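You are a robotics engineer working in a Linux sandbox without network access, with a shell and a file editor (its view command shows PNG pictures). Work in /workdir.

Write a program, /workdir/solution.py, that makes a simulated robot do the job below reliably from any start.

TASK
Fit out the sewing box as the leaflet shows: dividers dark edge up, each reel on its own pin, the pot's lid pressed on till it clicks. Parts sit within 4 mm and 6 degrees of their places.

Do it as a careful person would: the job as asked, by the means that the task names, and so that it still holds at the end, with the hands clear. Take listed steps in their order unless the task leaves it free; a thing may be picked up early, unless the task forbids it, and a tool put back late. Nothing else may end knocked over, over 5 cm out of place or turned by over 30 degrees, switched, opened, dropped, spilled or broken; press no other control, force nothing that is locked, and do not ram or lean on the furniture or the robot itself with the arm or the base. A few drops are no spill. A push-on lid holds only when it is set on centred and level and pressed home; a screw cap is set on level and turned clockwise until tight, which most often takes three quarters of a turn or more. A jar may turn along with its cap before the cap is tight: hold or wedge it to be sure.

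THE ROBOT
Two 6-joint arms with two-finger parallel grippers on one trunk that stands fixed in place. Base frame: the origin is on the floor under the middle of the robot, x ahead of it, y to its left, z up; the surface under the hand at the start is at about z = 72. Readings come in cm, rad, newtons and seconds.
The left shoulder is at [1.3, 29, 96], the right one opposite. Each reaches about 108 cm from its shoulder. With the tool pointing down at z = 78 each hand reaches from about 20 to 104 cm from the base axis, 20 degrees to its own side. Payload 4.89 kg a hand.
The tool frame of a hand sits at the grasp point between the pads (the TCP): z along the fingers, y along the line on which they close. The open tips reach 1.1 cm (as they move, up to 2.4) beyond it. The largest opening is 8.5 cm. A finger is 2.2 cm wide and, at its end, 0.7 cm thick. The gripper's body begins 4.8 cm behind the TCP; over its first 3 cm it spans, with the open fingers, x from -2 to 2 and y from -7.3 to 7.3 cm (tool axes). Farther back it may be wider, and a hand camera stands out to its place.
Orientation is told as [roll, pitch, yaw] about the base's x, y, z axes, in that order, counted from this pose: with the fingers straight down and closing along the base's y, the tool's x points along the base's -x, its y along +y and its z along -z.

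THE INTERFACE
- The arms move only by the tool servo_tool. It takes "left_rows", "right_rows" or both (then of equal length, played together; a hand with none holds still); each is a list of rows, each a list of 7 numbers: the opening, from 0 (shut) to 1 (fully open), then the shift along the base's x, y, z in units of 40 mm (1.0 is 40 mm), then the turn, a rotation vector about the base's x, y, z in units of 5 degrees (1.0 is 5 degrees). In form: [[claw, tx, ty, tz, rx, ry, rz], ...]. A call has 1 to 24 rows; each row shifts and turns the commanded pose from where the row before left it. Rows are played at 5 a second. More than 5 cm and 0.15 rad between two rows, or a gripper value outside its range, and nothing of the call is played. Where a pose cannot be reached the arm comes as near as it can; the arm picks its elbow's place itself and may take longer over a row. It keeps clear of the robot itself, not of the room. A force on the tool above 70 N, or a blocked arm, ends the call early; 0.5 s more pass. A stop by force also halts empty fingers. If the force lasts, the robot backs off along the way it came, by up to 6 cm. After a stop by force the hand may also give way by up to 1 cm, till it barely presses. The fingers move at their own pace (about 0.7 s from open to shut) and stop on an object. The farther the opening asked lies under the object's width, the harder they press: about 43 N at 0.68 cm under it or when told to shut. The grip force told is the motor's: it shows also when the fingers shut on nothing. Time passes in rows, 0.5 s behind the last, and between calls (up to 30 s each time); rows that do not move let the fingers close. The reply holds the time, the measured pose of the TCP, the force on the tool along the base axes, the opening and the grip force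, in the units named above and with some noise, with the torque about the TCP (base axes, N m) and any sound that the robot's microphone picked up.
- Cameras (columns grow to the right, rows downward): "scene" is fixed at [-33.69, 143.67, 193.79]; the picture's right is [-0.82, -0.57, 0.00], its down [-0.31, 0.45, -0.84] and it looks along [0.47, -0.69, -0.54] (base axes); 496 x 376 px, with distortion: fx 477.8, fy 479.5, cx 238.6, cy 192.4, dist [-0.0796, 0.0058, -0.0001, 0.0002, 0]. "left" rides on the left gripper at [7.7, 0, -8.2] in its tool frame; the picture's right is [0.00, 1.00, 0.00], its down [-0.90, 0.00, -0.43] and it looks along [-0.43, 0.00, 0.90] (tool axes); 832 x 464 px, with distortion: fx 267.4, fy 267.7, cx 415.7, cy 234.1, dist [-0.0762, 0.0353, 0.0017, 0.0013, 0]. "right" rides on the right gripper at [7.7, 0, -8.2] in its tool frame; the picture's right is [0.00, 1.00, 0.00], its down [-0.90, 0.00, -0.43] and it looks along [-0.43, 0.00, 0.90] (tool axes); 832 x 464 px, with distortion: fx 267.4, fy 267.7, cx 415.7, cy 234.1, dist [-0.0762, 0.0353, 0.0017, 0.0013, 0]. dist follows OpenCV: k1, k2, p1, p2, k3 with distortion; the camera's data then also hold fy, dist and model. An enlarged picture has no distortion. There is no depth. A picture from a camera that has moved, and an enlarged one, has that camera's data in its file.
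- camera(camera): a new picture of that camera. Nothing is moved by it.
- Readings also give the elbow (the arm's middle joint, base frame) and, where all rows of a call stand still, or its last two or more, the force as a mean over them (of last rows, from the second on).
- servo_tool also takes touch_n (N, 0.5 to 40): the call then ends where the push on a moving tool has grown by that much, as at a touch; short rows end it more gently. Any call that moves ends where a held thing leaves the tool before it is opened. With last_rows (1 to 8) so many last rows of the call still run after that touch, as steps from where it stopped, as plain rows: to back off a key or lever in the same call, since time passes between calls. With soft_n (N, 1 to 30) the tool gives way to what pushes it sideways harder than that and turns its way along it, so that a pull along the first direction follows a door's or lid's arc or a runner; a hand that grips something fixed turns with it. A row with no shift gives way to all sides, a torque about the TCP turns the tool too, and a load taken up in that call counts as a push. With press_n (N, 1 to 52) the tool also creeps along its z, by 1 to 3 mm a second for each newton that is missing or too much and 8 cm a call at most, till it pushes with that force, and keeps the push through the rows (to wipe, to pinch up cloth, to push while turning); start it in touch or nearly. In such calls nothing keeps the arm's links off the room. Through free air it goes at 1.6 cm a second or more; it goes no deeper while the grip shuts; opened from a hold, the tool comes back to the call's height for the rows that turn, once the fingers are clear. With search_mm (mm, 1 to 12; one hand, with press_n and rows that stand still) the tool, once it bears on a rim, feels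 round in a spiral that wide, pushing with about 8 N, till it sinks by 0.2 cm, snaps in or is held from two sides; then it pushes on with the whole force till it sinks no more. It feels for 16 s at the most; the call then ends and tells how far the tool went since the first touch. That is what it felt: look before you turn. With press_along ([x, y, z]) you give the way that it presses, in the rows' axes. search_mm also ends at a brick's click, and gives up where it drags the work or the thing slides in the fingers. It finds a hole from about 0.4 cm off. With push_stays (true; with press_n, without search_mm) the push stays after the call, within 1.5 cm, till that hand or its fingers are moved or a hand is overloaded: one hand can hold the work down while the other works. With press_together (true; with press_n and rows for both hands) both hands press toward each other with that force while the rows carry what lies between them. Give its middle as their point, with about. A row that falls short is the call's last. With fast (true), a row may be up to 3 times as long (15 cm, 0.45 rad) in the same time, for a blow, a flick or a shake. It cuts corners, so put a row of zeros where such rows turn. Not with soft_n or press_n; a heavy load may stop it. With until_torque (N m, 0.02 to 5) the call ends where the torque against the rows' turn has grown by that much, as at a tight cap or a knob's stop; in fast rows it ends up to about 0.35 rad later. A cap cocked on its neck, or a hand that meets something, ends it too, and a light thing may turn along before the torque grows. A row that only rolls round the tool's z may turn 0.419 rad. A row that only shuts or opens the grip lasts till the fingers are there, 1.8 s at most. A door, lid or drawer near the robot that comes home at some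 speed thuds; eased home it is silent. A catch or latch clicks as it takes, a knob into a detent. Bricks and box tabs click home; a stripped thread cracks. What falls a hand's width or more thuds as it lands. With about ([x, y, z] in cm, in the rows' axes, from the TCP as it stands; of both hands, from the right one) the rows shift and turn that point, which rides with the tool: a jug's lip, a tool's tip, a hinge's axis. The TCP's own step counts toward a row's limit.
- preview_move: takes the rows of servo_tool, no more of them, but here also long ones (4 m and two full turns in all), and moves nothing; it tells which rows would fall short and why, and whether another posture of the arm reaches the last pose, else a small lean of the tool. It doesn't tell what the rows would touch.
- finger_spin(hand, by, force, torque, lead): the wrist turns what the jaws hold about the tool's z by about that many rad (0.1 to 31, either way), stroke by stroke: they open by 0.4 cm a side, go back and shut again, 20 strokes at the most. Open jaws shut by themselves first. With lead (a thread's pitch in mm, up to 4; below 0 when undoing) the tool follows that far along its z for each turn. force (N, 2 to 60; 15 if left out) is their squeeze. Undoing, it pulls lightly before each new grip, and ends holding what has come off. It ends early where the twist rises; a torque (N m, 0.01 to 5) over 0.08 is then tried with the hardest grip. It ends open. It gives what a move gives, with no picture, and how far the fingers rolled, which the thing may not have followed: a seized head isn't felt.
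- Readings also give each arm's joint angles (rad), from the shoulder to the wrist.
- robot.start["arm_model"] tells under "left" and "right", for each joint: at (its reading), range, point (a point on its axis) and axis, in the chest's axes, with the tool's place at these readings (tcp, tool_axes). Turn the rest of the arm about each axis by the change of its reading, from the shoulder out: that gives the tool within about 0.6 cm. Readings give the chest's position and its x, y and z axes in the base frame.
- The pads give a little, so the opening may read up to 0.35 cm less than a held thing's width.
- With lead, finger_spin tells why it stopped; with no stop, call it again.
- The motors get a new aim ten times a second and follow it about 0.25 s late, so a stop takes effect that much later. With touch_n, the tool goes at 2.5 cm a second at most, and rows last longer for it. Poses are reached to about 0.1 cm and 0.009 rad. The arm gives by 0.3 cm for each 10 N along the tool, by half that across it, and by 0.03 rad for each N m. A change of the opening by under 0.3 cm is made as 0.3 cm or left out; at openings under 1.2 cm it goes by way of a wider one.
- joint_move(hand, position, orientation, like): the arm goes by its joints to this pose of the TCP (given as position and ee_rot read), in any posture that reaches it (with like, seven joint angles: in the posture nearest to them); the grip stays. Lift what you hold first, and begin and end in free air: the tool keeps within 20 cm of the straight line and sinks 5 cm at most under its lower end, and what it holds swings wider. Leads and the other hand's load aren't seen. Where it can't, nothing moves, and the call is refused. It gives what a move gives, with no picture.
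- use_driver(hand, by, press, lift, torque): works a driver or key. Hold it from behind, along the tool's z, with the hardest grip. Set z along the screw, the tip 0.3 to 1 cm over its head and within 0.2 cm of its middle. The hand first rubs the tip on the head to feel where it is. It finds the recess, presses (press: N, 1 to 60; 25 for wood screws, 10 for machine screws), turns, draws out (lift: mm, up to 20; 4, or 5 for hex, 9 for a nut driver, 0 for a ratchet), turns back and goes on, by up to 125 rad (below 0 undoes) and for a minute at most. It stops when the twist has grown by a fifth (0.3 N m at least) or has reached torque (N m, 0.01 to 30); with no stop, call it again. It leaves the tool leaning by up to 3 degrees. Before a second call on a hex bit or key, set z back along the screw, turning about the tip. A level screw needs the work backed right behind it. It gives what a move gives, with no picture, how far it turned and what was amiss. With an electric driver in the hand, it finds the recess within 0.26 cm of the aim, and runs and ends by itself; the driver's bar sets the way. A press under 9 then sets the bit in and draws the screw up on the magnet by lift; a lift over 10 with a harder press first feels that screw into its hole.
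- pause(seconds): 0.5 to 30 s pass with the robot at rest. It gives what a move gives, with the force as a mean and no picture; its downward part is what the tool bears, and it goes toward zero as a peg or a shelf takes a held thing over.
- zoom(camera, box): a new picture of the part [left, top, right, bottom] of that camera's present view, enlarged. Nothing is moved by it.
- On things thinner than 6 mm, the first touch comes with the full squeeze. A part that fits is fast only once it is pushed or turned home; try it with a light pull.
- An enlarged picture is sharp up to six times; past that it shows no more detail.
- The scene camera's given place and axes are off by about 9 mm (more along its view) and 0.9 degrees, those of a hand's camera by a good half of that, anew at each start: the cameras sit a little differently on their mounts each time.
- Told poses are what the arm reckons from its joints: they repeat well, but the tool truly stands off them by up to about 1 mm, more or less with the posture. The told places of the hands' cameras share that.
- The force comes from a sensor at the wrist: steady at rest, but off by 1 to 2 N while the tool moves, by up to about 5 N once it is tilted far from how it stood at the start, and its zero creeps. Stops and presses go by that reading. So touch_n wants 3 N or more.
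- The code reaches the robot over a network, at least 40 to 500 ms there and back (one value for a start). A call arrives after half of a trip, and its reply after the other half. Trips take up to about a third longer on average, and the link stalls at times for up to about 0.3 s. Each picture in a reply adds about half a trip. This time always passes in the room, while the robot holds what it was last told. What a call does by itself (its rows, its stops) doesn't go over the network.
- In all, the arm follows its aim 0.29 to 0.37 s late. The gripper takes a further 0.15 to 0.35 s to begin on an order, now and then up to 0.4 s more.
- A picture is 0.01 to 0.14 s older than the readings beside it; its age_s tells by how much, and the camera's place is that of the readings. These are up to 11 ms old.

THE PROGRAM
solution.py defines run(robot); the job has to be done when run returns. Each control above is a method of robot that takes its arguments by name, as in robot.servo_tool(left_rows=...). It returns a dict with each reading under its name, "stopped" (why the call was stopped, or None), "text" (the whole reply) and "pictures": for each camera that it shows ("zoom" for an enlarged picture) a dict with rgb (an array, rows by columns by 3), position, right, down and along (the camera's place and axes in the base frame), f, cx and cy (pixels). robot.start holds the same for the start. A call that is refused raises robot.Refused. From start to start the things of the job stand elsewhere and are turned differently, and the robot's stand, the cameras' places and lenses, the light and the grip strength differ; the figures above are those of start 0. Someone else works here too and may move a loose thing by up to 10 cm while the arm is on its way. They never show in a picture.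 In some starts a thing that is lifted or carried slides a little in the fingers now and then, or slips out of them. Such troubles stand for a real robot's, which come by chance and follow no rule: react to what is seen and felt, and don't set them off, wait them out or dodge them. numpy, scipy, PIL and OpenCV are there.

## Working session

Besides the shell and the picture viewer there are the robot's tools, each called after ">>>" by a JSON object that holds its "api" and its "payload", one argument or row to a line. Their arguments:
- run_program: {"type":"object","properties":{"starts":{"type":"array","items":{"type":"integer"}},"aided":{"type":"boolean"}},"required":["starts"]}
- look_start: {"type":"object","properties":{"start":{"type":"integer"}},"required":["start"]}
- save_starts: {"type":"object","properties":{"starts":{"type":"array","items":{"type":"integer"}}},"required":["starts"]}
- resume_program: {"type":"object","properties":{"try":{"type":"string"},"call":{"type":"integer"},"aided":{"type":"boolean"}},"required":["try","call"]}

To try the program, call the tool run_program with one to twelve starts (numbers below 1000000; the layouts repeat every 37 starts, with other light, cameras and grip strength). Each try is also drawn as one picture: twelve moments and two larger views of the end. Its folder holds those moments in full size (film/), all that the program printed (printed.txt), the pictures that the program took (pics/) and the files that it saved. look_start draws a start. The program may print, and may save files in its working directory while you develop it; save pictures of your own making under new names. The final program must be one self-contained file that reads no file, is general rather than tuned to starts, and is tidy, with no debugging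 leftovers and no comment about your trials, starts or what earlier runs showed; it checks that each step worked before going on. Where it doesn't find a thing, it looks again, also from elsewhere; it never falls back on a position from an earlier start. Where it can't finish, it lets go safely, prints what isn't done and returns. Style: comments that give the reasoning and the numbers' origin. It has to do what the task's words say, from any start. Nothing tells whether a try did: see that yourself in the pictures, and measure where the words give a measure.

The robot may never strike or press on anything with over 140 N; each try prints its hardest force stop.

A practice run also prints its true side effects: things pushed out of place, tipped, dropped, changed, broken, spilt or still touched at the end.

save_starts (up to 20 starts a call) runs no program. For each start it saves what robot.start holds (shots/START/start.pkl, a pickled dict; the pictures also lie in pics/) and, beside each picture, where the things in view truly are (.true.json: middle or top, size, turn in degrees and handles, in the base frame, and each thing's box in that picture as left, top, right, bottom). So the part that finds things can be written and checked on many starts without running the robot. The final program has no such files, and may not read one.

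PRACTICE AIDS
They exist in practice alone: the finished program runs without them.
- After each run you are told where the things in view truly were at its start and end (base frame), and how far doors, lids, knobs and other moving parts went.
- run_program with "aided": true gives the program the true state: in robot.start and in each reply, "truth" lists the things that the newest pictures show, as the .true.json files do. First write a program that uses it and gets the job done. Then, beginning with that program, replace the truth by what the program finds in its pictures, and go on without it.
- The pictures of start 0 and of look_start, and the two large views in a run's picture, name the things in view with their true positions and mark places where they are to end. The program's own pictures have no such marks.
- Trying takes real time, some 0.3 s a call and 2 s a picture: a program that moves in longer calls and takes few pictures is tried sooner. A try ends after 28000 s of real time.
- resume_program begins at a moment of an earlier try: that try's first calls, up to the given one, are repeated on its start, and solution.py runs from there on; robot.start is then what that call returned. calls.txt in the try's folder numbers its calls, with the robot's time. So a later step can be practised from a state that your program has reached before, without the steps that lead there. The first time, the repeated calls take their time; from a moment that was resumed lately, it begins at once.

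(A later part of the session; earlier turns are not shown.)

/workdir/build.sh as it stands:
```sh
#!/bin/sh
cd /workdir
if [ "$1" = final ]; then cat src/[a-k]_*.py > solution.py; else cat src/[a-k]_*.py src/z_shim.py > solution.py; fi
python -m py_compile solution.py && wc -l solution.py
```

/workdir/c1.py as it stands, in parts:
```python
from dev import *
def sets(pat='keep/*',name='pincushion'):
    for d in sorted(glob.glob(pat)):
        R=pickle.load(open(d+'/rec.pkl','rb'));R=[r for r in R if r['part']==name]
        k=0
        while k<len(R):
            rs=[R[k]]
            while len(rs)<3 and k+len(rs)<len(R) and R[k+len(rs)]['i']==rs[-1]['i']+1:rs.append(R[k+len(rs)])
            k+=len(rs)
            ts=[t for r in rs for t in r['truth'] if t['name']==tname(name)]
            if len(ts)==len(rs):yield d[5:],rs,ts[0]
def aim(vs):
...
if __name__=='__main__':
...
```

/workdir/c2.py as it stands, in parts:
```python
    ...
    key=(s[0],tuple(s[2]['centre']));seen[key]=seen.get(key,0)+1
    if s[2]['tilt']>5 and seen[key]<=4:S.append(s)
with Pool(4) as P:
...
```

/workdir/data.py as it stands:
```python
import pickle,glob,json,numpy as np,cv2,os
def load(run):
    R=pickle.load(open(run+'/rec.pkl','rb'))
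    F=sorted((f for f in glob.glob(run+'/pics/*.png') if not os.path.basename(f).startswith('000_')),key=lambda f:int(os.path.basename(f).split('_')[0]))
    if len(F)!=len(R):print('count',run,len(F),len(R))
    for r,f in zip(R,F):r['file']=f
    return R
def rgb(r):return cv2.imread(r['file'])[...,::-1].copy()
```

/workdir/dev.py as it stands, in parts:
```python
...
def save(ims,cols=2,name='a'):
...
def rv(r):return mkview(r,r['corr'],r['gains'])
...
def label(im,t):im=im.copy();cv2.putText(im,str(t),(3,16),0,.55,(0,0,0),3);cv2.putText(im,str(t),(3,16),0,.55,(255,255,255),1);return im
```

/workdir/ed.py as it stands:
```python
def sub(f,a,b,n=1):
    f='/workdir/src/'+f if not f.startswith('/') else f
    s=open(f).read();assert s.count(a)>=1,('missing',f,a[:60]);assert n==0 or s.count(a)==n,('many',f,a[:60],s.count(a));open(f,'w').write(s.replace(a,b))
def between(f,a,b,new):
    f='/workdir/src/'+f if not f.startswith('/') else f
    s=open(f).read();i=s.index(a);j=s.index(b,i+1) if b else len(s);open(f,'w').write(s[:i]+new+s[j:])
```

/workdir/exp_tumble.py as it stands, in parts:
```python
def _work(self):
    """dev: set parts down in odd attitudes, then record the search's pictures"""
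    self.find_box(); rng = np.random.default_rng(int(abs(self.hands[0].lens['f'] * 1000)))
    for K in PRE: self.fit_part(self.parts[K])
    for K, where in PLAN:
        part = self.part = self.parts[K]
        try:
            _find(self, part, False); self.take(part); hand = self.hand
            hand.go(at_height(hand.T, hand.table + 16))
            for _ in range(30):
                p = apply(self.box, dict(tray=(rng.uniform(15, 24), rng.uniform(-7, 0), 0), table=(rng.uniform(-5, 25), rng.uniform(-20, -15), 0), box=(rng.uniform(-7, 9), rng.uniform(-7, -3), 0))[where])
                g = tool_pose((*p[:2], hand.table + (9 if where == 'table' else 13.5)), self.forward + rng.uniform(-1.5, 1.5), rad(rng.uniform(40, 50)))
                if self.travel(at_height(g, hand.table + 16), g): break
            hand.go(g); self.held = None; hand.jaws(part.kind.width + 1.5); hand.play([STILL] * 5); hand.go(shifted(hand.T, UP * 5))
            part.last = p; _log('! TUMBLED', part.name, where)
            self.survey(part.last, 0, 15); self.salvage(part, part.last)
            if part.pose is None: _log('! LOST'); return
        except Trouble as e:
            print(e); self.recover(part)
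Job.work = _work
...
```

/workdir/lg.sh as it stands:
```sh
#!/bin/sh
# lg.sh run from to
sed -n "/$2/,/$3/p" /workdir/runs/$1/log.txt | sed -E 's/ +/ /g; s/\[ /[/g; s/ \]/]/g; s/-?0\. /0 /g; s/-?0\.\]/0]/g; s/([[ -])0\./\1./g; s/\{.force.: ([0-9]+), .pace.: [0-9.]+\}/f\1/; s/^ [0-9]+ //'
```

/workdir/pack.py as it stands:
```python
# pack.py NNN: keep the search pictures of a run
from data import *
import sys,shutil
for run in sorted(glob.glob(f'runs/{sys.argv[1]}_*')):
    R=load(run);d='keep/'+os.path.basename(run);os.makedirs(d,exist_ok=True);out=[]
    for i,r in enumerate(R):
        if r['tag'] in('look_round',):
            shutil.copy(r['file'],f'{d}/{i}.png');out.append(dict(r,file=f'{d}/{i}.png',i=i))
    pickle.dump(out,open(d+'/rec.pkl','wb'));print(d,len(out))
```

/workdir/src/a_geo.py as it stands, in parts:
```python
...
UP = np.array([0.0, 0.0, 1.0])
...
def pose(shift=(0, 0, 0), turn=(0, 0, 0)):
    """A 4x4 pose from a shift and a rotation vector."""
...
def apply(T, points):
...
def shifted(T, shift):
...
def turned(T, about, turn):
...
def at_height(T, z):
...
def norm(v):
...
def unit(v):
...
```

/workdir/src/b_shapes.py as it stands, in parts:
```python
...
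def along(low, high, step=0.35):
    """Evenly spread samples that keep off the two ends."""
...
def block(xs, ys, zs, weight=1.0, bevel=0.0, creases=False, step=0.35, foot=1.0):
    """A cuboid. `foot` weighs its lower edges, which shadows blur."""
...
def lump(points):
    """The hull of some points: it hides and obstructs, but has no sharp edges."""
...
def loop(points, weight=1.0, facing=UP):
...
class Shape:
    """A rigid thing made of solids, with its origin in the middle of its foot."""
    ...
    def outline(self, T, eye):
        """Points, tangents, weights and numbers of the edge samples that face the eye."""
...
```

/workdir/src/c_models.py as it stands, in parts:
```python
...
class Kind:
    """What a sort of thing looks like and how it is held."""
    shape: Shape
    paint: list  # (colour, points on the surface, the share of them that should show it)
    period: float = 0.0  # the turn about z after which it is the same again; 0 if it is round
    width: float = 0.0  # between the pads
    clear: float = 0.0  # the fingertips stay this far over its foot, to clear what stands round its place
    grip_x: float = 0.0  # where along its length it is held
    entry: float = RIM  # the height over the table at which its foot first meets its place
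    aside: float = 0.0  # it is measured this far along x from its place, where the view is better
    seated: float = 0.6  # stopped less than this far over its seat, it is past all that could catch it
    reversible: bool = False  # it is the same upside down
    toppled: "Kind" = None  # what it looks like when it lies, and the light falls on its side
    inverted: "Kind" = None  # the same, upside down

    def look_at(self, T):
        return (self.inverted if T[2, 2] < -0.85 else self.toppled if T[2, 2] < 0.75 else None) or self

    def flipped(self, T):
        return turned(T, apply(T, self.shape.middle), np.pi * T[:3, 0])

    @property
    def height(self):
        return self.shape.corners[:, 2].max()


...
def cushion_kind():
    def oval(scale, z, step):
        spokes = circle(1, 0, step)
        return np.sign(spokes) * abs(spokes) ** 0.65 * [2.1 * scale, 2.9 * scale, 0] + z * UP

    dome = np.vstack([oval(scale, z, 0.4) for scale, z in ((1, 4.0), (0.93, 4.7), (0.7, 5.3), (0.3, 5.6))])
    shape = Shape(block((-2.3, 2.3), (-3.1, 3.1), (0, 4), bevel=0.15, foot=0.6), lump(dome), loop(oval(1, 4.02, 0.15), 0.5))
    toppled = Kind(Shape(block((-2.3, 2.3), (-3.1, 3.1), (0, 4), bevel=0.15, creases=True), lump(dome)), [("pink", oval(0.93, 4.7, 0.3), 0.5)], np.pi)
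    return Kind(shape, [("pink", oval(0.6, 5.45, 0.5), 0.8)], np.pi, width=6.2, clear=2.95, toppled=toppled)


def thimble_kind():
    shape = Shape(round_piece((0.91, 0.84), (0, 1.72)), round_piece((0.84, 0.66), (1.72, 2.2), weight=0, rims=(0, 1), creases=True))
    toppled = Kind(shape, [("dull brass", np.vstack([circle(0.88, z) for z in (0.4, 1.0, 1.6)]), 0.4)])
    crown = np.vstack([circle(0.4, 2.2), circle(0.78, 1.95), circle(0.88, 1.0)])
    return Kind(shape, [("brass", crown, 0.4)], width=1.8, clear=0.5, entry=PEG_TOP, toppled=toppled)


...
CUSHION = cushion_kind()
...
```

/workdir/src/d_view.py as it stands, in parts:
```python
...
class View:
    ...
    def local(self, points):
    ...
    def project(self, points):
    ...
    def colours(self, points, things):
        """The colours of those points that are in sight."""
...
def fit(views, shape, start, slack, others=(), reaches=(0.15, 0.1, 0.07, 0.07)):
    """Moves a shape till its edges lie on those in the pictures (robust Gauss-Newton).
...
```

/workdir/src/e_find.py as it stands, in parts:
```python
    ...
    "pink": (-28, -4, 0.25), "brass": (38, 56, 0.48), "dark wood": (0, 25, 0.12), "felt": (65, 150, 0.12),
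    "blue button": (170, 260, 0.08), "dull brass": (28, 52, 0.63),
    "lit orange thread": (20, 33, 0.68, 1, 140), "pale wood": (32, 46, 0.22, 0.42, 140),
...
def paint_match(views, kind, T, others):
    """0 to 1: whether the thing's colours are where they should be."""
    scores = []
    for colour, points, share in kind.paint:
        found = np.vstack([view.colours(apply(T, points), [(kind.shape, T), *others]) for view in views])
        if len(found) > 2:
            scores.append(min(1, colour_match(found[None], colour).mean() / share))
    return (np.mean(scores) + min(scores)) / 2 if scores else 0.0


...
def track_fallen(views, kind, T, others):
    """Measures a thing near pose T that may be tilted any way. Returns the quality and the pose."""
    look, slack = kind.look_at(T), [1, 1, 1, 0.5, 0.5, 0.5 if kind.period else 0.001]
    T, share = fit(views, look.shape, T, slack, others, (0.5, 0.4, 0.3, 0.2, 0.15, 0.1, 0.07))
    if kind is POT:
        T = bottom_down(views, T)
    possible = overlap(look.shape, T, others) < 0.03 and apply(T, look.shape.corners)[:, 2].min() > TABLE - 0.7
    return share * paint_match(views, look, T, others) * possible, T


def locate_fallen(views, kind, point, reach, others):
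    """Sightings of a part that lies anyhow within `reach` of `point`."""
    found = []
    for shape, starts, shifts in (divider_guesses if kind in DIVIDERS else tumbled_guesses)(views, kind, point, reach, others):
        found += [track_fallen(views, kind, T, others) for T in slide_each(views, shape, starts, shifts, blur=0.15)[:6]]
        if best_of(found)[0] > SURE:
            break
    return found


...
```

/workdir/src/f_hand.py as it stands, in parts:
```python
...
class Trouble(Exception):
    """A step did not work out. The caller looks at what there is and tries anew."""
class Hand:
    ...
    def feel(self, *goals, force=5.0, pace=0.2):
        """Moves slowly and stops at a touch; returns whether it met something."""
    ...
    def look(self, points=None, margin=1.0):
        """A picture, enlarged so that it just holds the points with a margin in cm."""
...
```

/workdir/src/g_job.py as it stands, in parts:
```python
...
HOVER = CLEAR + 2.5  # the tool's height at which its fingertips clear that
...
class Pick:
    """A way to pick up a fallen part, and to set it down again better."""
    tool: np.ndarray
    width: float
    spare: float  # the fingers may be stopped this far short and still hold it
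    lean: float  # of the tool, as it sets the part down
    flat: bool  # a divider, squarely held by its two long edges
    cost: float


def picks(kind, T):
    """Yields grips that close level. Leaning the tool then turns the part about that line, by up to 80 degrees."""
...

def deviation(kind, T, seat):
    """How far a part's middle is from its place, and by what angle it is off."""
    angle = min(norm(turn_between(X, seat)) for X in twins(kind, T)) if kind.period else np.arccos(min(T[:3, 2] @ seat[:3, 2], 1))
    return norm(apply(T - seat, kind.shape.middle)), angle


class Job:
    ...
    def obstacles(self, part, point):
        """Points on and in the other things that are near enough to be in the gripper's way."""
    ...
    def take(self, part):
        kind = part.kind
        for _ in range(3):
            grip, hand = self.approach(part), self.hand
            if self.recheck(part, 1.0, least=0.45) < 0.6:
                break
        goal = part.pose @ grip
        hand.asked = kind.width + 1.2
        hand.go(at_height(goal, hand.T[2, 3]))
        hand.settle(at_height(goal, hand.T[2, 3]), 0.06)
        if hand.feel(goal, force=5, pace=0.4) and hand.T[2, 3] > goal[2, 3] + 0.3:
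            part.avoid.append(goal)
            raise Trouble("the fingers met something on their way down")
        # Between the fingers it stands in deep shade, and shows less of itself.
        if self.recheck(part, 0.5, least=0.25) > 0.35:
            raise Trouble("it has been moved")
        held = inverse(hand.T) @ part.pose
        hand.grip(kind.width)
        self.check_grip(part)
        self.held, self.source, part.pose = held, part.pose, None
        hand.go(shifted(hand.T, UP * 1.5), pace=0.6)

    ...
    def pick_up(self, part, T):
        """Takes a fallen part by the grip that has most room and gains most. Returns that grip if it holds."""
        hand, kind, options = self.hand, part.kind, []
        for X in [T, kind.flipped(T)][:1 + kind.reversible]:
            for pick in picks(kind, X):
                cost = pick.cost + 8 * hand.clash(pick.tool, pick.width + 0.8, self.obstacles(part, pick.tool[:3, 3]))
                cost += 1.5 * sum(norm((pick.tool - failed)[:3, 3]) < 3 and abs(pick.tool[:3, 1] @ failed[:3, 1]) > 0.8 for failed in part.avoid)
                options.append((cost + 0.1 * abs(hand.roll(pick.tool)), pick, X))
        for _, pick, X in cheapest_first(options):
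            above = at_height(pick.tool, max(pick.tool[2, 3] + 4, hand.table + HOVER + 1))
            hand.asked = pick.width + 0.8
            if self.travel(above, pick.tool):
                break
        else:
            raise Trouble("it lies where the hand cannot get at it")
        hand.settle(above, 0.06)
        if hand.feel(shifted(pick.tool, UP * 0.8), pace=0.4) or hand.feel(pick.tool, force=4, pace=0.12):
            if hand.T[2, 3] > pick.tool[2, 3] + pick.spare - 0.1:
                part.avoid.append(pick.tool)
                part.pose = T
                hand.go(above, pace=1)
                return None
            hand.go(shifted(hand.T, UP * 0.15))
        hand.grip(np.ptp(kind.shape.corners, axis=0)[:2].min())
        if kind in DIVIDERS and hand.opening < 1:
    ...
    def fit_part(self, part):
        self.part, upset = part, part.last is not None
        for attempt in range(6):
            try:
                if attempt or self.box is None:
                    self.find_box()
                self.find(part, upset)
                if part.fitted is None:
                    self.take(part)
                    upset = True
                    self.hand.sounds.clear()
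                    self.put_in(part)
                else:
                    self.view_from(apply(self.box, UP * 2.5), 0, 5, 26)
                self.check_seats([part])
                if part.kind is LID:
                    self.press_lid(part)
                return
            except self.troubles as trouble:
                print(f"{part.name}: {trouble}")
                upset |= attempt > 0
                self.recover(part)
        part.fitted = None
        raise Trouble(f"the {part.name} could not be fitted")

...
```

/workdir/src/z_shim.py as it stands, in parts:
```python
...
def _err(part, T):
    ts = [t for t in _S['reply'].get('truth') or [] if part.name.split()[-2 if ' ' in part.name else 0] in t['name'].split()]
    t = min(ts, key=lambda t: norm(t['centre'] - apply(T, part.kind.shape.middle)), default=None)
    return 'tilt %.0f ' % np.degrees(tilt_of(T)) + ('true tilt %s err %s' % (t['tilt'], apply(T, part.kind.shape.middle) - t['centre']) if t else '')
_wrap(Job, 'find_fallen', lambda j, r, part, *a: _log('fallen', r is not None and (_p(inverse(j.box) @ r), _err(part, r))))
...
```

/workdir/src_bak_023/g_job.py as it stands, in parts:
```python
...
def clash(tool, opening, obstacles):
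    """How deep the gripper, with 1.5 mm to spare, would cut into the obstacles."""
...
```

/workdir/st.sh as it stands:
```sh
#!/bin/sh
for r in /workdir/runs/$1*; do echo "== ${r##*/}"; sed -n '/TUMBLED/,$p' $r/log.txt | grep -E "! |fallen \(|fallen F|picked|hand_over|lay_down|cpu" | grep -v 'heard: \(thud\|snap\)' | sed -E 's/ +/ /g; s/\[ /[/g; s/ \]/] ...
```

```bash
cd /workdir && cat > e.py <<'E'
from ed import *
sub('c_models.py','''    reversible: bool = False''','''    blur: float = 0.15  # a coarse search may blur its edges this much before they run together
    reversible: bool = False''')
between('c_models.py','    shape = Shape(block((-2.3, 2.3)','\n\ndef thimble_kind','''    wood, seam = block((-2.3, 2.3), (-3.1, 3.1), (0, 4), bevel=0.15, foot=0.6), loop(oval(1, 4.02, 0.15), 0.5)
    # Lying, it may show just a sliver of the cushion, so that colour is only asked for well inside its outline.
    faces = np.vstack([s * np.diag([2.3, 3.1, 2]) for s in (-1, 1)]) + 2 * UP
    toppled = Kind(Shape(wood, lump((dome - 4 * UP) * 0.75 + 4 * UP), seam), [("pink", oval(0.7, 4.55, 0.3), 0.4), ("wood", faces, 0.6)], np.pi)
    return Kind(Shape(wood, lump(dome), seam), [("pink", oval(0.6, 5.45, 0.5), 0.8)], np.pi, width=6.2, clear=2.95, blur=0.35, toppled=toppled)
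''')
sub('e_find.py','"dull brass": (28, 52, 0.63),','"dull brass": (28, 52, 0.63), "wood": (22, 46, 0.22),')
sub('e_find.py','''    T, share = fit(views, look.shape, T, slack, others, (0.5, 0.4, 0.3, 0.2, 0.15, 0.1, 0.07))
''','''    reaches = [reach for reach in (0.9, 0.7, 0.6, 0.5, 0.4, 0.3, 0.2, 0.15, 0.1, 0.07) if reach < 3.5 * kind.blur]
    T, share = fit(views, look.shape, T, slack, others, reaches)
''')
sub('e_find.py','shifts, blur=0.15)[:6]','shifts, blur=kind.blur)[:6]')
sub('g_job.py','''    cost: float

''','''    cost: float
    out: tuple = (0, 0, 1)  # the direction from which the fingers come

''')
sub('g_job.py','''def deviation(kind''','''def slanted_picks(kind, T):
    """A block that lies on a corner has no level line to close along. These grips slant with it, by up to 46 degrees."""
    middle = apply(T, kind.shape.middle)
    for axis in T[:3, :2].T:
        if kind is CUSHION and 0.15 < abs(axis[2]) < 0.72:
            levelling = unit(np.cross(UP, axis)) * np.arcsin(axis[2])
            for pick in picks(kind, turned(T, middle, levelling)):
                yield replace(pick, tool=turned(pick.tool, middle, -levelling), out=pose(turn=-levelling)[:3, 2],
                              cost=pick.cost + 0.3 + norm(levelling))


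def deviation(kind''')
sub('g_job.py','for pick in picks(kind, X):\n                cost','for pick in (*picks(kind, X), *slanted_picks(kind, X)):\n                cost')
sub('g_job.py','''            above = at_height(pick.tool, max(pick.tool[2, 3] + 4, hand.table + HOVER + 1))
''','''            rise = np.divide(pick.out, pick.out[2])
            above = shifted(pick.tool, rise * max(4, hand.table + HOVER + 1 - pick.tool[2, 3]))
''')
sub('g_job.py','hand.feel(shifted(pick.tool, UP * 0.8), pace=0.4)','hand.feel(shifted(pick.tool, rise * 0.8), pace=0.4)')
sub('g_job.py','''        hand.asked = kind.width + 1.2
''','''        hand.asked = kind.width + 1.2
        if hand.clash(goal, hand.asked, self.obstacles(part, goal[:3, 3])) > 0.4:
            part.avoid.append(goal)
            raise Trouble("there is no room for the fingers beside it")
''')
sub('g_job.py','for attempt in range(6):','for attempt in range(8):')
E
python e.py && sed -i 's/Pool(4)/Pool(2)/' c2.py && OMP_NUM_THREADS=1 OPENBLAS_NUM_THREADS=1 timeout 560 python c2.py
```

```text
029_start10 80 W tilt 90/89 q 0.81 err 0.1 2s
029_start10 83 c tilt 90/90 q 0.77 err 0.2 3s
029_start10 93 W tilt 90/89 q 0.79 err 0.1 6s
029_start10 96 c tilt 90/89 q 0.69 err 0.1 2s
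029_start10 113 W tilt 90/89 q 0.85 err 0.1 2s
029_start10 116 c tilt 90/89 q 0.90 err 0.1 3s
029_start10 126 W tilt 117/115 q 0.87 err 0.1 2s
029_start3 75 W tilt 90/89 q 0.73 err 0.1 7s
029_start3 78 c tilt 90/89 q 0.84 err 0.1 3s
029_start3 88 W tilt 90/89 q 0.71 err 0.1 6s
029_start3 91 c tilt 90/89 q 0.73 err 0.1 2s
029_start5 86 W tilt 59/59 q 0.76 err 0.1 7s
029_start5 89 c tilt 59/59 q 0.75 err 0.1 3s
029_start5 99 W tilt 90/90 q 0.65 err 0.1 6s
029_start5 102 c tilt 90/90 q 0.64 err 0.1 2s
029_start5 105 c tilt 90/89 q 0.70 err 0.1 2s
029_start5 108 W tilt 90/89 q 0.84 err 0.1 2s
029_start5 111 c tilt 90/89 q 0.72 err 0.1 2s
029_start7 73 W tilt 76/73 q 0.67 err 0.2 7s
029_start7 76 c tilt 76/74 q 0.69 err 0.2 3s
029_start7 100 W tilt 26/25 q 0.80 err 0.1 2s
029_start7 113 W tilt 117/117 q 0.78 err 0.1 7s
029_start7 116 c tilt 117/117 q 0.20 err 0.1 2s
029_start9 78 W tilt 68/68 q 0.81 err 0.1 2s
029_start9 81 c tilt 68/64 q 0.54 err 0.2 3s
029_start9 86 W tilt 68/68 q 0.82 err 0.1 2s
029_start9 89 c tilt 68/67 q 0.84 err 0.1 2s
```

```bash
cd /workdir && cat > e.py <<'E'
from ed import *
sub('c_models.py','* 0.75 + 4 * UP), seam), [("pink", oval(0.7, 4.55, 0.3), 0.4)','* 0.6 + 4 * UP), seam), [("pink", oval(0.57, 4.45, 0.3), 0.4)')
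E
python e.py && OMP_NUM_THREADS=1 OPENBLAS_NUM_THREADS=1 timeout 560 python c2.py | awk '{printf "%s:%s %s/%s | ", substr($1,10),$2,$7,$9}'
```

```text
10:80 0.80/0.1 | 10:83 0.76/0.2 | 10:93 0.77/0.1 | 10:96 0.68/0.1 | 10:113 0.84/0.1 | 10:116 0.88/0.1 | 10:126 0.87/0.1 | 3:75 0.72/0.1 | 3:78 0.81/0.1 | 3:88 0.58/0.3 | 3:91 0.72/0.1 | 5:86 0.72/0.1 | 5:89 0.73/0.1 | 5:99 0.60/0.1 | 5:102 0.52/0.1 | 5:105 0.70/0.1 | 5:108 0.84/0.1 | 5:111 0.71/0.1 | 7:73 0.48/0.8 | 7:76 0.61/0.2 | 7:100 0.80/0.1 | 7:113 0.38/1.0 | 7:116 0.80/0.1 | 9:78 0.78/0.1 | 9:81 0.50/0.2 | 9:86 0.80/0.1 | 9:89 0.46/0.3 | 
```

```bash
cd /workdir && cat > e.py <<'E'
from ed import *
between('c_models.py','    wood, seam = block(','\n\ndef thimble_kind','''    wood = block((-2.3, 2.3), (-3.1, 3.1), (0, 4), bevel=0.15, foot=0.6)
    shape = Shape(wood, lump(dome), loop(oval(1, 4.02, 0.15), 0.5))
    faces = np.vstack([s * np.diag([2.3, 3.1, 2]) for s in (-1, 1)]) + 2 * UP
    # Lying, it may show just a sliver of the cushion, so that colour is only asked for at points deep inside.
    toppled = Kind(shape, [("pink", oval(0.57, 4.5, 0.3), 0.5), ("wood", faces, 0.6)], np.pi, opaque=Shape(wood))
    return Kind(shape, [("pink", oval(0.6, 5.45, 0.5), 0.8)], np.pi, width=6.2, clear=2.95, blur=0.35, toppled=toppled)
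''')
sub('c_models.py','''    reversible: bool = False''','''    opaque: Shape = None  # what hides the points of its paint, if not all of it does
    reversible: bool = False''')
sub('e_find.py','view.colours(apply(T, points), [(kind.shape, T), *others])','view.colours(apply(T, points), [(kind.opaque or kind.shape, T), *others])')
E
python e.py && OMP_NUM_THREADS=1 OPENBLAS_NUM_THREADS=1 timeout 560 python c2.py | awk '{printf "%s:%s %s/%s | ", substr($1,10),$2,$7,$9}'
```

```text
10:80 0.91/0.1 | 10:83 0.88/0.2 | 10:93 0.85/0.1 | 10:96 0.79/0.1 | 10:113 0.92/0.1 | 10:116 0.95/0.1 | 10:126 0.87/0.1 | 3:75 0.79/0.1 | 3:78 0.89/0.1 | 3:88 0.41/0.6 | 3:91 0.81/0.1 | 5:86 0.84/0.1 | 5:89 0.84/0.1 | 5:99 0.77/0.1 | 5:102 0.69/0.1 | 5:105 0.75/0.1 | 5:108 0.89/0.1 | 5:111 0.76/0.1 | 7:73 0.71/0.2 | 7:76 0.73/0.2 | 7:100 0.80/0.1 | 7:113 0.43/0.1 | 7:116 0.80/0.1 | 9:78 0.87/0.1 | 9:81 0.93/0.1 | 9:86 0.89/0.1 | 9:89 0.93/0.1 | 
```

```bash
cd /workdir && sed -i "s/if part.pose is None: _log('! LOST'); return/if part.pose is None and part.fitted is None: _log('! LOST'); lost.add(K)\n            part.fitted = None/; s/    for K, where in PLAN:/    lost = set()\n    for K, where in PLAN:\n        if K in lost: continue/; s/print(e); self.recover(part)/print(e); self.recover(part); lost.add(K)/" exp_tumble.py && ./build.sh && cat exp_tumble.py >> solution.py && echo "PRE=range(4);PLAN=[(10,'box'),(10,'box'),(5,'box'),(8,'table'),(12,'table'),(11,'box'),(12,'box'),(10,'box'),(10,'tray')]" >> solution.py
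```

```text
1860 solution.py
```

>>> {"api": "run_program", "payload": {
  "starts": [3,6,8,9],
  "aided": true
}}

```text
start 3: the program ran to its end; ended at 958 s after 580 calls; force stops 0; side effects: none; picture: runs/030_start3/film.png
truly, at the start (base frame, cm): sewing box middle [55.0, -48.1, 74.7], turned -134.0 degrees; long divider middle [74.5, -27.9, 73.9], turned -136.0 degrees; short divider middle [71.4, -24.7, 73.9], turned -136.0 degrees; long divider middle [80.5, -34.3, 73.9], turned -136.0 degrees; short divider middle [77.5, -31.1, 73.9], turned -136.0 degrees; red cotton reel middle [39.2, -75.3, 74.7], turned -135.0 degrees; orange cotton reel middle [43.0, -62.4, 74.7], turned -135.0 degrees; yellow cotton reel middle [35.1, -79.4, 74.7], turned -135.0 degrees; green cotton reel middle [47.6, -67.0, 74.7], turned -135.0 degrees; blue cotton reel middle [38.9, -66.5, 74.7], turned -135.0 degrees; purple cotton reel middle [43.5, -71.1, 74.7], turned -135.0 degrees; pincushion block middle [36.8, -58.8, 75.3], turned -135.0 degrees; button pot middle [30.5, -65.1, 74.6], turned -135.0 degrees; brass thimble middle [25.5, -69.8, 73.6], turned -135.0 degrees; button pot lid middle [32.2, -72.8, 73.1], turned -135.0 degrees; notions tray middle [36.4, -68.2, 72.8], turned -135.0 degrees
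truly, at the end (base frame, cm): sewing box middle [55.0, -47.8, 74.7], turned -135.0 degrees; long divider middle [53.1, -45.9, 74.4], turned -135.0 degrees; short divider middle [52.6, -50.3, 74.4], turned 135.0 degrees; long divider middle [57.0, -49.7, 74.4], turned -135.0 degrees; short divider middle [57.5, -45.4, 74.4], turned 135.0 degrees; red cotton reel middle [39.2, -75.3, 74.7], turned -135.0 degrees; orange cotton reel middle [42.2, -35.3, 74.2], turned -102.0 degrees; yellow cotton reel middle [35.1, -79.4, 74.7], turned -135.0 degrees; green cotton reel middle [47.6, -67.0, 74.7], turned -135.0 degrees; blue cotton reel middle [37.9, -32.5, 73.5], turned -177.0 degrees; purple cotton reel middle [43.5, -71.1, 74.7], turned -135.0 degrees; pincushion block middle [36.5, -59.0, 75.3], turned -123.0 degrees; button pot middle [55.8, -43.3, 77.9], turned -63.0 degrees; brass thimble middle [50.2, -26.6, 73.1], turned -119.0 degrees; button pot lid middle [32.2, -72.8, 73.1], turned -135.0 degrees; notions tray middle [36.4, -68.2, 72.8], turned -135.0 degrees
it slipped out of the fingers
the fingers shut on nothing
the camera cannot be brought round it
Not fitted: red reel, orange reel, yellow reel, green reel, blue reel, purple reel, pincushion, button pot, thimble, lid.

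start 6: the program ran to its end; ended at 818 s after 528 calls; force stops 0; side effects: none; picture: runs/030_start6/film.png
truly, at the start (base frame, cm): sewing box middle [41.3, 56.0, 74.7], turned -49.0 degrees; long divider middle [21.4, 73.0, 73.9], turned -45.0 degrees; short divider middle [18.3, 69.9, 73.9], turned -45.0 degrees; long divider middle [27.6, 79.3, 73.9], turned -45.0 degrees; short divider middle [24.5, 76.2, 73.9], turned -45.0 degrees; red cotton reel middle [68.2, 39.2, 74.7], turned -45.0 degrees; orange cotton reel middle [55.3, 43.0, 74.7], turned -45.0 degrees; yellow cotton reel middle [72.3, 35.1, 74.7], turned -45.0 degrees; green cotton reel middle [59.9, 47.6, 74.7], turned -45.0 degrees; blue cotton reel middle [59.4, 38.9, 74.7], turned -45.0 degrees; purple cotton reel middle [64.0, 43.5, 74.7], turned -45.0 degrees; pincushion block middle [51.7, 36.8, 75.3], turned -45.0 degrees; button pot middle [58.1, 30.5, 74.6], turned -45.0 degrees; brass thimble middle [62.7, 25.5, 73.6], turned -45.0 degrees; button pot lid middle [65.8, 32.2, 73.1], turned -45.0 degrees; sewing box leaflet middle [62.2, 74.5, 85.3], turned -39.0 degrees
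truly, at the end (base frame, cm): sewing box middle [39.2, 55.9, 74.7], turned -47.0 degrees; long divider middle [41.2, 57.7, 74.4], turned -47.0 degrees; short divider middle [36.8, 58.4, 74.4], turned 43.0 degrees; long divider middle [37.2, 54.1, 74.4], turned -47.0 degrees; short divider middle [41.6, 53.4, 74.4], turned 43.0 degrees; red cotton reel middle [68.2, 39.2, 74.7], turned -45.0 degrees; orange cotton reel middle [18.8, 52.5, 73.5], turned -137.0 degrees; yellow cotton reel middle [72.3, 35.1, 74.7], turned -45.0 degrees; green cotton reel middle [59.9, 47.6, 74.7], turned -45.0 degrees; blue cotton reel middle [37.6, 39.5, 73.5], turned 57.0 degrees; purple cotton reel middle [64.0, 43.5, 74.7], turned -45.0 degrees; pincushion block middle [27.7, 44.2, 74.8], turned -144.0 degrees; button pot middle [46.8, 44.1, 74.1], turned -101.0 degrees; brass thimble middle [35.7, 35.3, 73.1], turned -135.0 degrees; button pot lid middle [65.8, 32.2, 73.1], turned -45.0 degrees; muddy handkerchief middle [58.7, -30.7, 76.1], its own corners [[61.5, -16.6, 76.1], [45.0, -27.5, 76.1], [55.8, -44.1, 76.1], [72.3, -33.3, 76.1]], 100% lying open
no hand reaches both it and its place
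the camera cannot be brought round it
it slipped out of the fingers
Not fitted: red reel, orange reel, yellow reel, green reel, blue reel, purple reel, pincushion, button pot, thimble, lid.

start 8: the program ran to its end; ended at 999 s after 582 calls; force stops 0; side effects: none; picture: runs/030_start8/film.png
truly, at the start (base frame, cm): sewing box middle [82.0, -0.5, 74.7], turned -90.0 degrees; long divider middle [81.8, 26.5, 73.9], turned -90.0 degrees; short divider middle [77.4, 26.5, 73.9], turned -90.0 degrees; long divider middle [90.6, 26.5, 73.9], turned -90.0 degrees; short divider middle [86.2, 26.5, 73.9], turned -90.0 degrees; red cotton reel middle [91.0, -30.5, 74.7], turned -90.0 degrees; orange cotton reel middle [84.5, -18.7, 74.7], turned -90.0 degrees; yellow cotton reel middle [91.0, -36.3, 74.7], turned -90.0 degrees; green cotton reel middle [91.0, -18.7, 74.7], turned -90.0 degrees; blue cotton reel middle [84.5, -24.5, 74.7], turned -90.0 degrees; purple cotton reel middle [91.0, -24.5, 74.7], turned -90.0 degrees; pincushion block middle [77.6, -20.5, 75.3], turned -90.0 degrees; button pot middle [77.6, -29.5, 74.6], turned -90.0 degrees; brass thimble middle [77.4, -36.3, 73.6], turned -90.0 degrees; button pot lid middle [84.3, -33.7, 73.1], turned -90.0 degrees; divider tray middle [84.0, 26.5, 72.8], turned -90.0 degrees
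truly, at the end (base frame, cm): sewing box middle [81.8, -0.2, 74.7], turned -90.0 degrees; long divider middle [79.2, -0.2, 74.4], turned -90.0 degrees; short divider middle [81.8, -3.6, 74.4], turned 180.0 degrees; long divider middle [84.6, -0.2, 74.4], turned -90.0 degrees; short divider middle [81.9, 3.4, 74.4], turned 0.0 degrees; red cotton reel middle [91.0, -30.5, 74.7], turned -90.0 degrees; orange cotton reel middle [83.2, 2.0, 76.7], turned -46.0 degrees; yellow cotton reel middle [91.0, -36.3, 74.7], turned -90.0 degrees; green cotton reel middle [91.0, -18.7, 74.7], turned -90.0 degrees; blue cotton reel middle [62.7, -4.9, 74.2], turned -18.0 degrees; purple cotton reel middle [91.0, -24.5, 74.7], turned -90.0 degrees; pincushion block middle [63.9, -0.1, 74.8], turned -90.0 degrees; button pot middle [76.8, 0.3, 75.5], turned -61.0 degrees; brass thimble middle [63.6, 11.7, 73.1], turned -50.0 degrees; button pot lid middle [84.3, -33.7, 73.1], turned -90.0 degrees; muddy handkerchief middle [34.7, -73.2, 76.1], its own corners [[46.7, -65.2, 76.1], [27.4, -61.2, 76.1], [23.3, -80.7, 76.1], [42.6, -84.7, 76.1]], 100% lying open
there is no bare spot to set it on
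there is no room for the fingers beside it
Not fitted: red reel, orange reel, yellow reel, green reel, blue reel, purple reel, pincushion, button pot, thimble, lid.

start 9: the program ran to its end; ended at 829 s after 480 calls; force stops 0; side effects: none; picture: runs/030_start9/film.png
truly, at the start (base frame, cm): sewing box middle [67.6, -9.5, 74.7], turned -90.0 degrees; long divider middle [66.8, 16.5, 73.9], turned -90.0 degrees; short divider middle [62.4, 16.5, 73.9], turned -90.0 degrees; long divider middle [75.6, 16.5, 73.9], turned -90.0 degrees; short divider middle [71.2, 16.5, 73.9], turned -90.0 degrees; red cotton reel middle [76.0, -40.5, 74.7], turned -90.0 degrees; orange cotton reel middle [69.5, -28.7, 74.7], turned -90.0 degrees; yellow cotton reel middle [76.0, -46.3, 74.7], turned -90.0 degrees; green cotton reel middle [76.0, -28.7, 74.7], turned -90.0 degrees; blue cotton reel middle [69.5, -34.5, 74.7], turned -90.0 degrees; purple cotton reel middle [76.0, -34.5, 74.7], turned -90.0 degrees; pincushion block middle [62.6, -30.5, 75.3], turned -90.0 degrees; button pot middle [62.6, -39.5, 74.6], turned -90.0 degrees; brass thimble middle [62.4, -46.3, 73.6], turned -90.0 degrees; button pot lid middle [69.3, -43.7, 73.1], turned -90.0 degrees; notions tray middle [69.0, -37.5, 72.8], turned -90.0 degrees
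truly, at the end (base frame, cm): sewing box middle [67.5, -9.2, 74.7], turned -90.0 degrees; long divider middle [64.8, -9.2, 74.4], turned -90.0 degrees; short divider middle [67.5, -5.7, 74.4], turned 0.0 degrees; long divider middle [70.2, -9.2, 74.4], turned -90.0 degrees; short divider middle [67.5, -12.7, 74.4], turned 0.0 degrees; red cotton reel middle [76.0, -40.5, 74.7], turned -90.0 degrees; orange cotton reel middle [48.4, -22.5, 74.2], turned -156.0 degrees; yellow cotton reel middle [76.0, -46.3, 74.7], turned -90.0 degrees; green cotton reel middle [76.0, -28.7, 74.7], turned -90.0 degrees; blue cotton reel middle [48.8, -13.7, 74.2], turned -16.0 degrees; purple cotton reel middle [76.0, -34.5, 74.7], turned -90.0 degrees; pincushion block middle [49.2, -8.9, 74.8], turned -91.0 degrees; button pot middle [65.2, -5.6, 77.9], turned -62.0 degrees; brass thimble middle [37.1, 0.6, 72.9], turned 108.0 degrees; button pot lid middle [69.3, -43.7, 73.1], turned -90.0 degrees; notions tray middle [69.0, -37.5, 72.8], turned -90.0 degrees
there is no room for the fingers beside it
Not fitted: red reel, orange reel, yellow reel, green reel, blue reel, purple reel, pincushion, button pot, thimble, lid.
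```

```bash
cd /workdir && python pack.py 030; ./st.sh 030 110 | grep -v "lay_down\|cpu" | sed 's/ flat False//; s/true tilt/\//'
```

```text
keep/030_start3 60
keep/030_start6 40
keep/030_start8 54
keep/030_start9 39
== 030_start3
c182 ! TUMBLED orange reel box
c207 fallen [8.27 -2.64 5.42][97.1 .2 -67.4] tilt 97 / 83 err [-.03 .12 .05]
c217 picked [47.07 -52.49 78.95][-180 35. -112.1] w 2.91 lean -48 cost .91
c236 fallen [.13 -18.05 -.01][0 0 -59.6] tilt 0 / 0 err [.01 .02 -.01]
c253 ! TUMBLED blue reel table
c284 fallen [7.35 -18.53 1.52][90.3 1.1 98.3] tilt 90 / 90 err [-.01 .06 .01]
c290 ! TROUBLE the fingers shut on nothing
c310 ! TUMBLED thimble table
c338 fallen [-6.66 -18.5 .91][91.1 -.6 101.4] tilt 91 / 90 err [-.05 .15 -.01]
c346 picked [45.39 -31.81 74.75][180 -25. 56.7] w 1.81 lean 45 cost .87
c364 fallen [-11.74 -18.38 -.05][-.3 -.4 -101.7] tilt 1 / 0 err [.03 .08 -.06]
c382 ! TUMBLED button pot box
c397 fallen False
c397 ! LOST
c421 fallen False
c445 fallen False
c469 fallen False
c493 fallen False
c517 fallen False
c577 ! TROUBLE the camera cannot be brought round it
== 030_start6
c168 ! TUMBLED pincushion box
c199 fallen [-.74 -.61 4.94][26.4 -30.2 113.8] tilt 39 / 39 err [.03 .04 -.03]
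c207 picked [41.36 54.25 80.23][157.4 0 -100.8] w 6.20 lean -33 cost .69
c230 fallen [-.06 -17.97 -.09][-.3 .3 -5.] tilt 0 / 0 err [.06 .03 -.13]
c230 ! TROUBLE no hand reaches both it and its place
c247 ! TUMBLED orange reel box
c278 fallen [-2.9 -5.32 3.49][103.9 -1.8 88.8] tilt 104 / 76 err [.06 -.01 .02]
c287 picked [37.43 53.84 76.61][-180 -25. -132.1] w 5.02 lean -25 cost 2.54
c318 ! TROUBLE the camera cannot be brought round it
c336 ! TUMBLED blue reel table
c374 fallen [5.14 -15.41 1.52][90.2 0 103.8] tilt 90 / 90 err [0 -.05 -.03]
c381 ! STOP stopped in row 6 left hand: the held thing left the tool; the commanded pose is now the measured o
c381 ! TROUBLE it slipped out of the fingers
c400 ! TUMBLED thimble table
c415 fallen [9.34 -19.28 1.3][86. 0 -135.8] tilt 86 
c424 picked [33.1 37.83 75.11][-180 -25. -94.4] w 1.81 lean 45 cost 1.34
c443 fallen [11.52 -17.69 1.13][91.5 .1 59.4] tilt 92 / 90 err [0 -.06 .16]
c451 picked [36.15 32.79 74.89][180 35. -79.3] w 1.81 lean -50 cost .48
c494 fallen False
c494 fallen False
c494 ! LOST
c509 ! TUMBLED button pot box
c527 fallen False
c527 ! LOST
== 030_start8
c188 ! TUMBLED pincushion box
c212 fallen [3.91 -1.2 5.74][47.2 -62.1 89.7] tilt 71 / 71 err [.08 -.07 .09]
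c220 picked [78.38 -7.39 79.98][157.1 28. -148.] w 6.20 lean -40 cost .91
c240 fallen [-.05 -18.07 -.06][-.2 .1 89.9] tilt 0 / 0 err [.03 -.02 -.01]
c255 ! TUMBLED pincushion box
c279 fallen [.98 -3.16 6.54][136.3 -55.4 -82.5] tilt 114 / 115 err [.03 -.08 .04]
c286 picked [76.19 .21 78.84][153.7 27.4 136.3] w 6.20 lean 3 cost 2.57
c304 fallen [.07 -13.68 2.26][-53.4 -89.9 143.9] tilt 90 / 90 err [.01 -.07 .02]
c308 picked None
c317 fallen [-5.18 -12.83 2.27][80.1 -89.3 9.2] tilt 90 / 90 err [.07 .03 .03]
c325 picked [64.85 5.05 75.57][180 35. 179.2] w 6.26 lean -50 cost .47
c345 fallen [.03 -17.96 -.06][.6 -.2 -90.] tilt 1 / 0 err [.04 .02 -.01]
c360 ! TUMBLED orange reel box
c384 fallen [-.47 .33 3.73][62. -.4 -122.7] tilt 62 / 62 err [.09 -.02 .02]
c393 picked [83.75 2.59 78.75][-180 0 -123.] w 2.91 lean 45 cost .45
c393 ! TROUBLE there is no bare spot to set it on
c416 ! TUMBLED blue reel table
c431 fallen [4.53 -19. -.01][.3 -.9 90.] tilt 1 / 0 err [.04 -.01 .04]
c446 ! TUMBLED thimble table
c470 fallen [-7.25 -23.27 .89][88.5 0 1.1] tilt 88 / 90 err [.04 -.02 .07]
c479 picked [55.66 7.05 74.74][-180 35. -179.1] w 1.81 lean -50 cost .40
c500 fallen [-12.11 -17.98 .28][6.2 2.9 -22.] tilt 7 
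c508 picked [63.75 11.93 75.44][-180 0 -172.3] w 1.81 lean -7 cost .03
c544 fallen False
c544 fallen False
c544 ! LOST
c561 ! TUMBLED button pot box
c576 fallen False
c576 ! LOST
c579 ! TROUBLE there is no room for the fingers beside it
== 030_start9
c190 ! TUMBLED pincushion box
c214 fallen [3.37 -1.36 6.][69.5 -42.6 89.7] tilt 75 / 75 err [-.02 .07 .02]
c223 picked [65.68 -16.71 79.73][132.3 21.2 -141.4] w 6.20 lean -39 cost 1.32
c242 fallen [-.01 -17.91 .01][.1 .4 -120.] tilt 0 / 0 err [.05 .01 .01]
c257 ! TUMBLED pincushion box
c281 fallen [.17 -3.01 6.39][123.6 -69.2 -61.5] tilt 101 / 102 err [-.02 .07 .05]
c289 picked [61.57 -8.08 79.15][159.2 33.2 141.7] w 6.20 lean -50 cost 1.45
c309 fallen [-.1 -18.32 -.03][.5 0 -90.6] tilt 0 / 0 err [.05 .01 -.03]
c325 ! TUMBLED orange reel box
c349 fallen [-.98 -6.96 5.04][132.6 .9 157.4] tilt 133 / 133 err [0 .01 .06]
c356 picked [62.91 -9.15 77.93][180 -25. 156.1] w 2.92 lean -50 cost 1.41
c374 fallen [13.42 -19.07 .02][.1 -.4 90.5] tilt 0 / 180 err [-.03 .07 .02]
c390 ! TUMBLED blue reel table
c405 fallen [4.57 -18.76 .03][.3 -.5 90.] tilt 1 / 0 err [.05 .01 .04]
c420 ! TUMBLED thimble table
c444 fallen False
c444 ! LOST
c459 ! TUMBLED button pot box
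c474 fallen False
c474 ! LOST
c477 ! TROUBLE there is no room for the fingers beside it
```

```bash
cd /workdir && sed -i "s/if s\[2\]\['tilt'\]>5 and seen/if seen/" c2.py && export OMP_NUM_THREADS=1 OPENBLAS_NUM_THREADS=1; timeout 250 python c2.py "button pot"; timeout 300 python c2.py thimble; ./lg.sh 030_start3 "c284.*pick_up" "TROUBLE" | cut -c1-120; ./lg.sh 030_start6 "c374.*pick_up" "TROUBLE" | cut -c1-120;  ./lg.sh 030_start8 "c393.*lay_down" "TROUBLE" | cut -c1-120|head -5
```

```text
030_start3 81 W tilt 0/38 q 0.08 err 15.3 6s
030_start6 96 W tilt 0/104 q 0.00 err 11.0 7s
030_start8 119 W tilt 14/82 q 0.10 err 16.6 7s
030_start9 104 W tilt 0/85 q 0.10 err 13.7 7s
030_start3 68 W tilt 90/138 q 0.65 err 0.6 2s
030_start3 71 c tilt 90/85 q 0.69 err 0.1 1s
030_start3 74 c tilt 0/0 q 0.53 err 0.1 1s
030_start3 86 W tilt 0/50 q 0.54 err 15.2 2s
030_start6 80 c tilt 90/151 q 0.49 err 0.4 1s
030_start6 83 c tilt 180/6 q 0.42 err 0.1 1s
030_start6 86 W tilt 180/5 q 0.63 err 0.2 2s
030_start6 89 c tilt 180/6 q 0.45 err 0.1 1s
030_start8 97 W tilt 90/84 q 0.57 err 0.0 2s
030_start8 100 c tilt 90/81 q 0.59 err 0.4 1s
030_start8 106 c tilt 180/6 q 0.47 err 0.3 1s
030_start8 109 W tilt 180/114 q 0.56 err 15.9 2s
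030_start8 112 c tilt 180/10 q 0.41 err 0.2 1s
030_start9 94 W tilt 90/98 q 0.59 err 0.6 2s
c284 pick_up blue reel
c287 settle F[.5 -1.1 1.6] M[.27 -.01 -.03] op 3.67 z 11.04
c288 feel False {'pace': .4} F[.4 -1.1 2.1] M[.3 -.07 -.03] op 3.67 z 3.94
c289 feel False f4 F[.4 -1.2 1.7] M[.3 -.03 -.03] op 3.67 z 3.33
c290 jaws (np.float64(2.312509212152167),) F[.4 -1.7 1.7] M[.36 -.03 -.07] op 2.27 z 3.33
c290 ! TROUBLE the fingers shut on nothing
c374 pick_up blue reel
c376 settle F[-.7 -.1 1.2] M[-.1 -.13 0] op 3.67 z 10.93
c377 feel False {'pace': .4} F[-.8 -.4 .8] M[-.05 -.12 -.01] op 3.67 z 4.09
c378 feel False f4 F[-.5 0 1.3] M[-.11 -.08 0] op 3.67 z 3.21
c379 jaws (np.float64(2.312509212152167),) F[-.5 .1 1.7] M[-.09 -.09 .01] op 2.88 z 3.22
c381 ! STOP stopped in row 6 (left hand): the held thing left the tool; the commanded pose is now the measured one
c381 ! TROUBLE it slipped out of the fingers
c393 lay_down orange reel
c393 ! TROUBLE there is no bare spot to set it on
```

```bash
cd /workdir && cat > c5.py <<'E'
from c1 import *
name=sys.argv[1];R=float(sys.argv[2]);want=[a.split(':') for a in sys.argv[3:]];ims=[]
for d,rs,t in sets(name=name):
    if [d,str(rs[0]['i'])] not in want:continue
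    for r in (rs+rs)[:3]:
        v=rv(r);c=np.array(t['centre']);p=v.project(c);s=260/(2*R*v.focal/v.local(c)[2])
        ims.append(label(cv2.warpAffine(v.raw,np.array([[s,0,130-s*p[0]],[0,s,130-s*p[1]]]),(260,260),flags=cv2.INTER_CUBIC)[::-1,::-1].copy(),f"{d[4:]} {r['i']} t{t['tilt']}"))
save(ims,6)
E
python c5.py thimble 2 030_start3:71 030_start3:74 030_start6:80 030_start6:83 030_start8:100 030_start8:106 030_start9:94 030_start3:68; cp pics/a.png pics/b.png; python c5.py "button pot" 4.5 030_start3:81 030_start6:96 030_start8:119 030_start9:104
```

```text
(no output)
```

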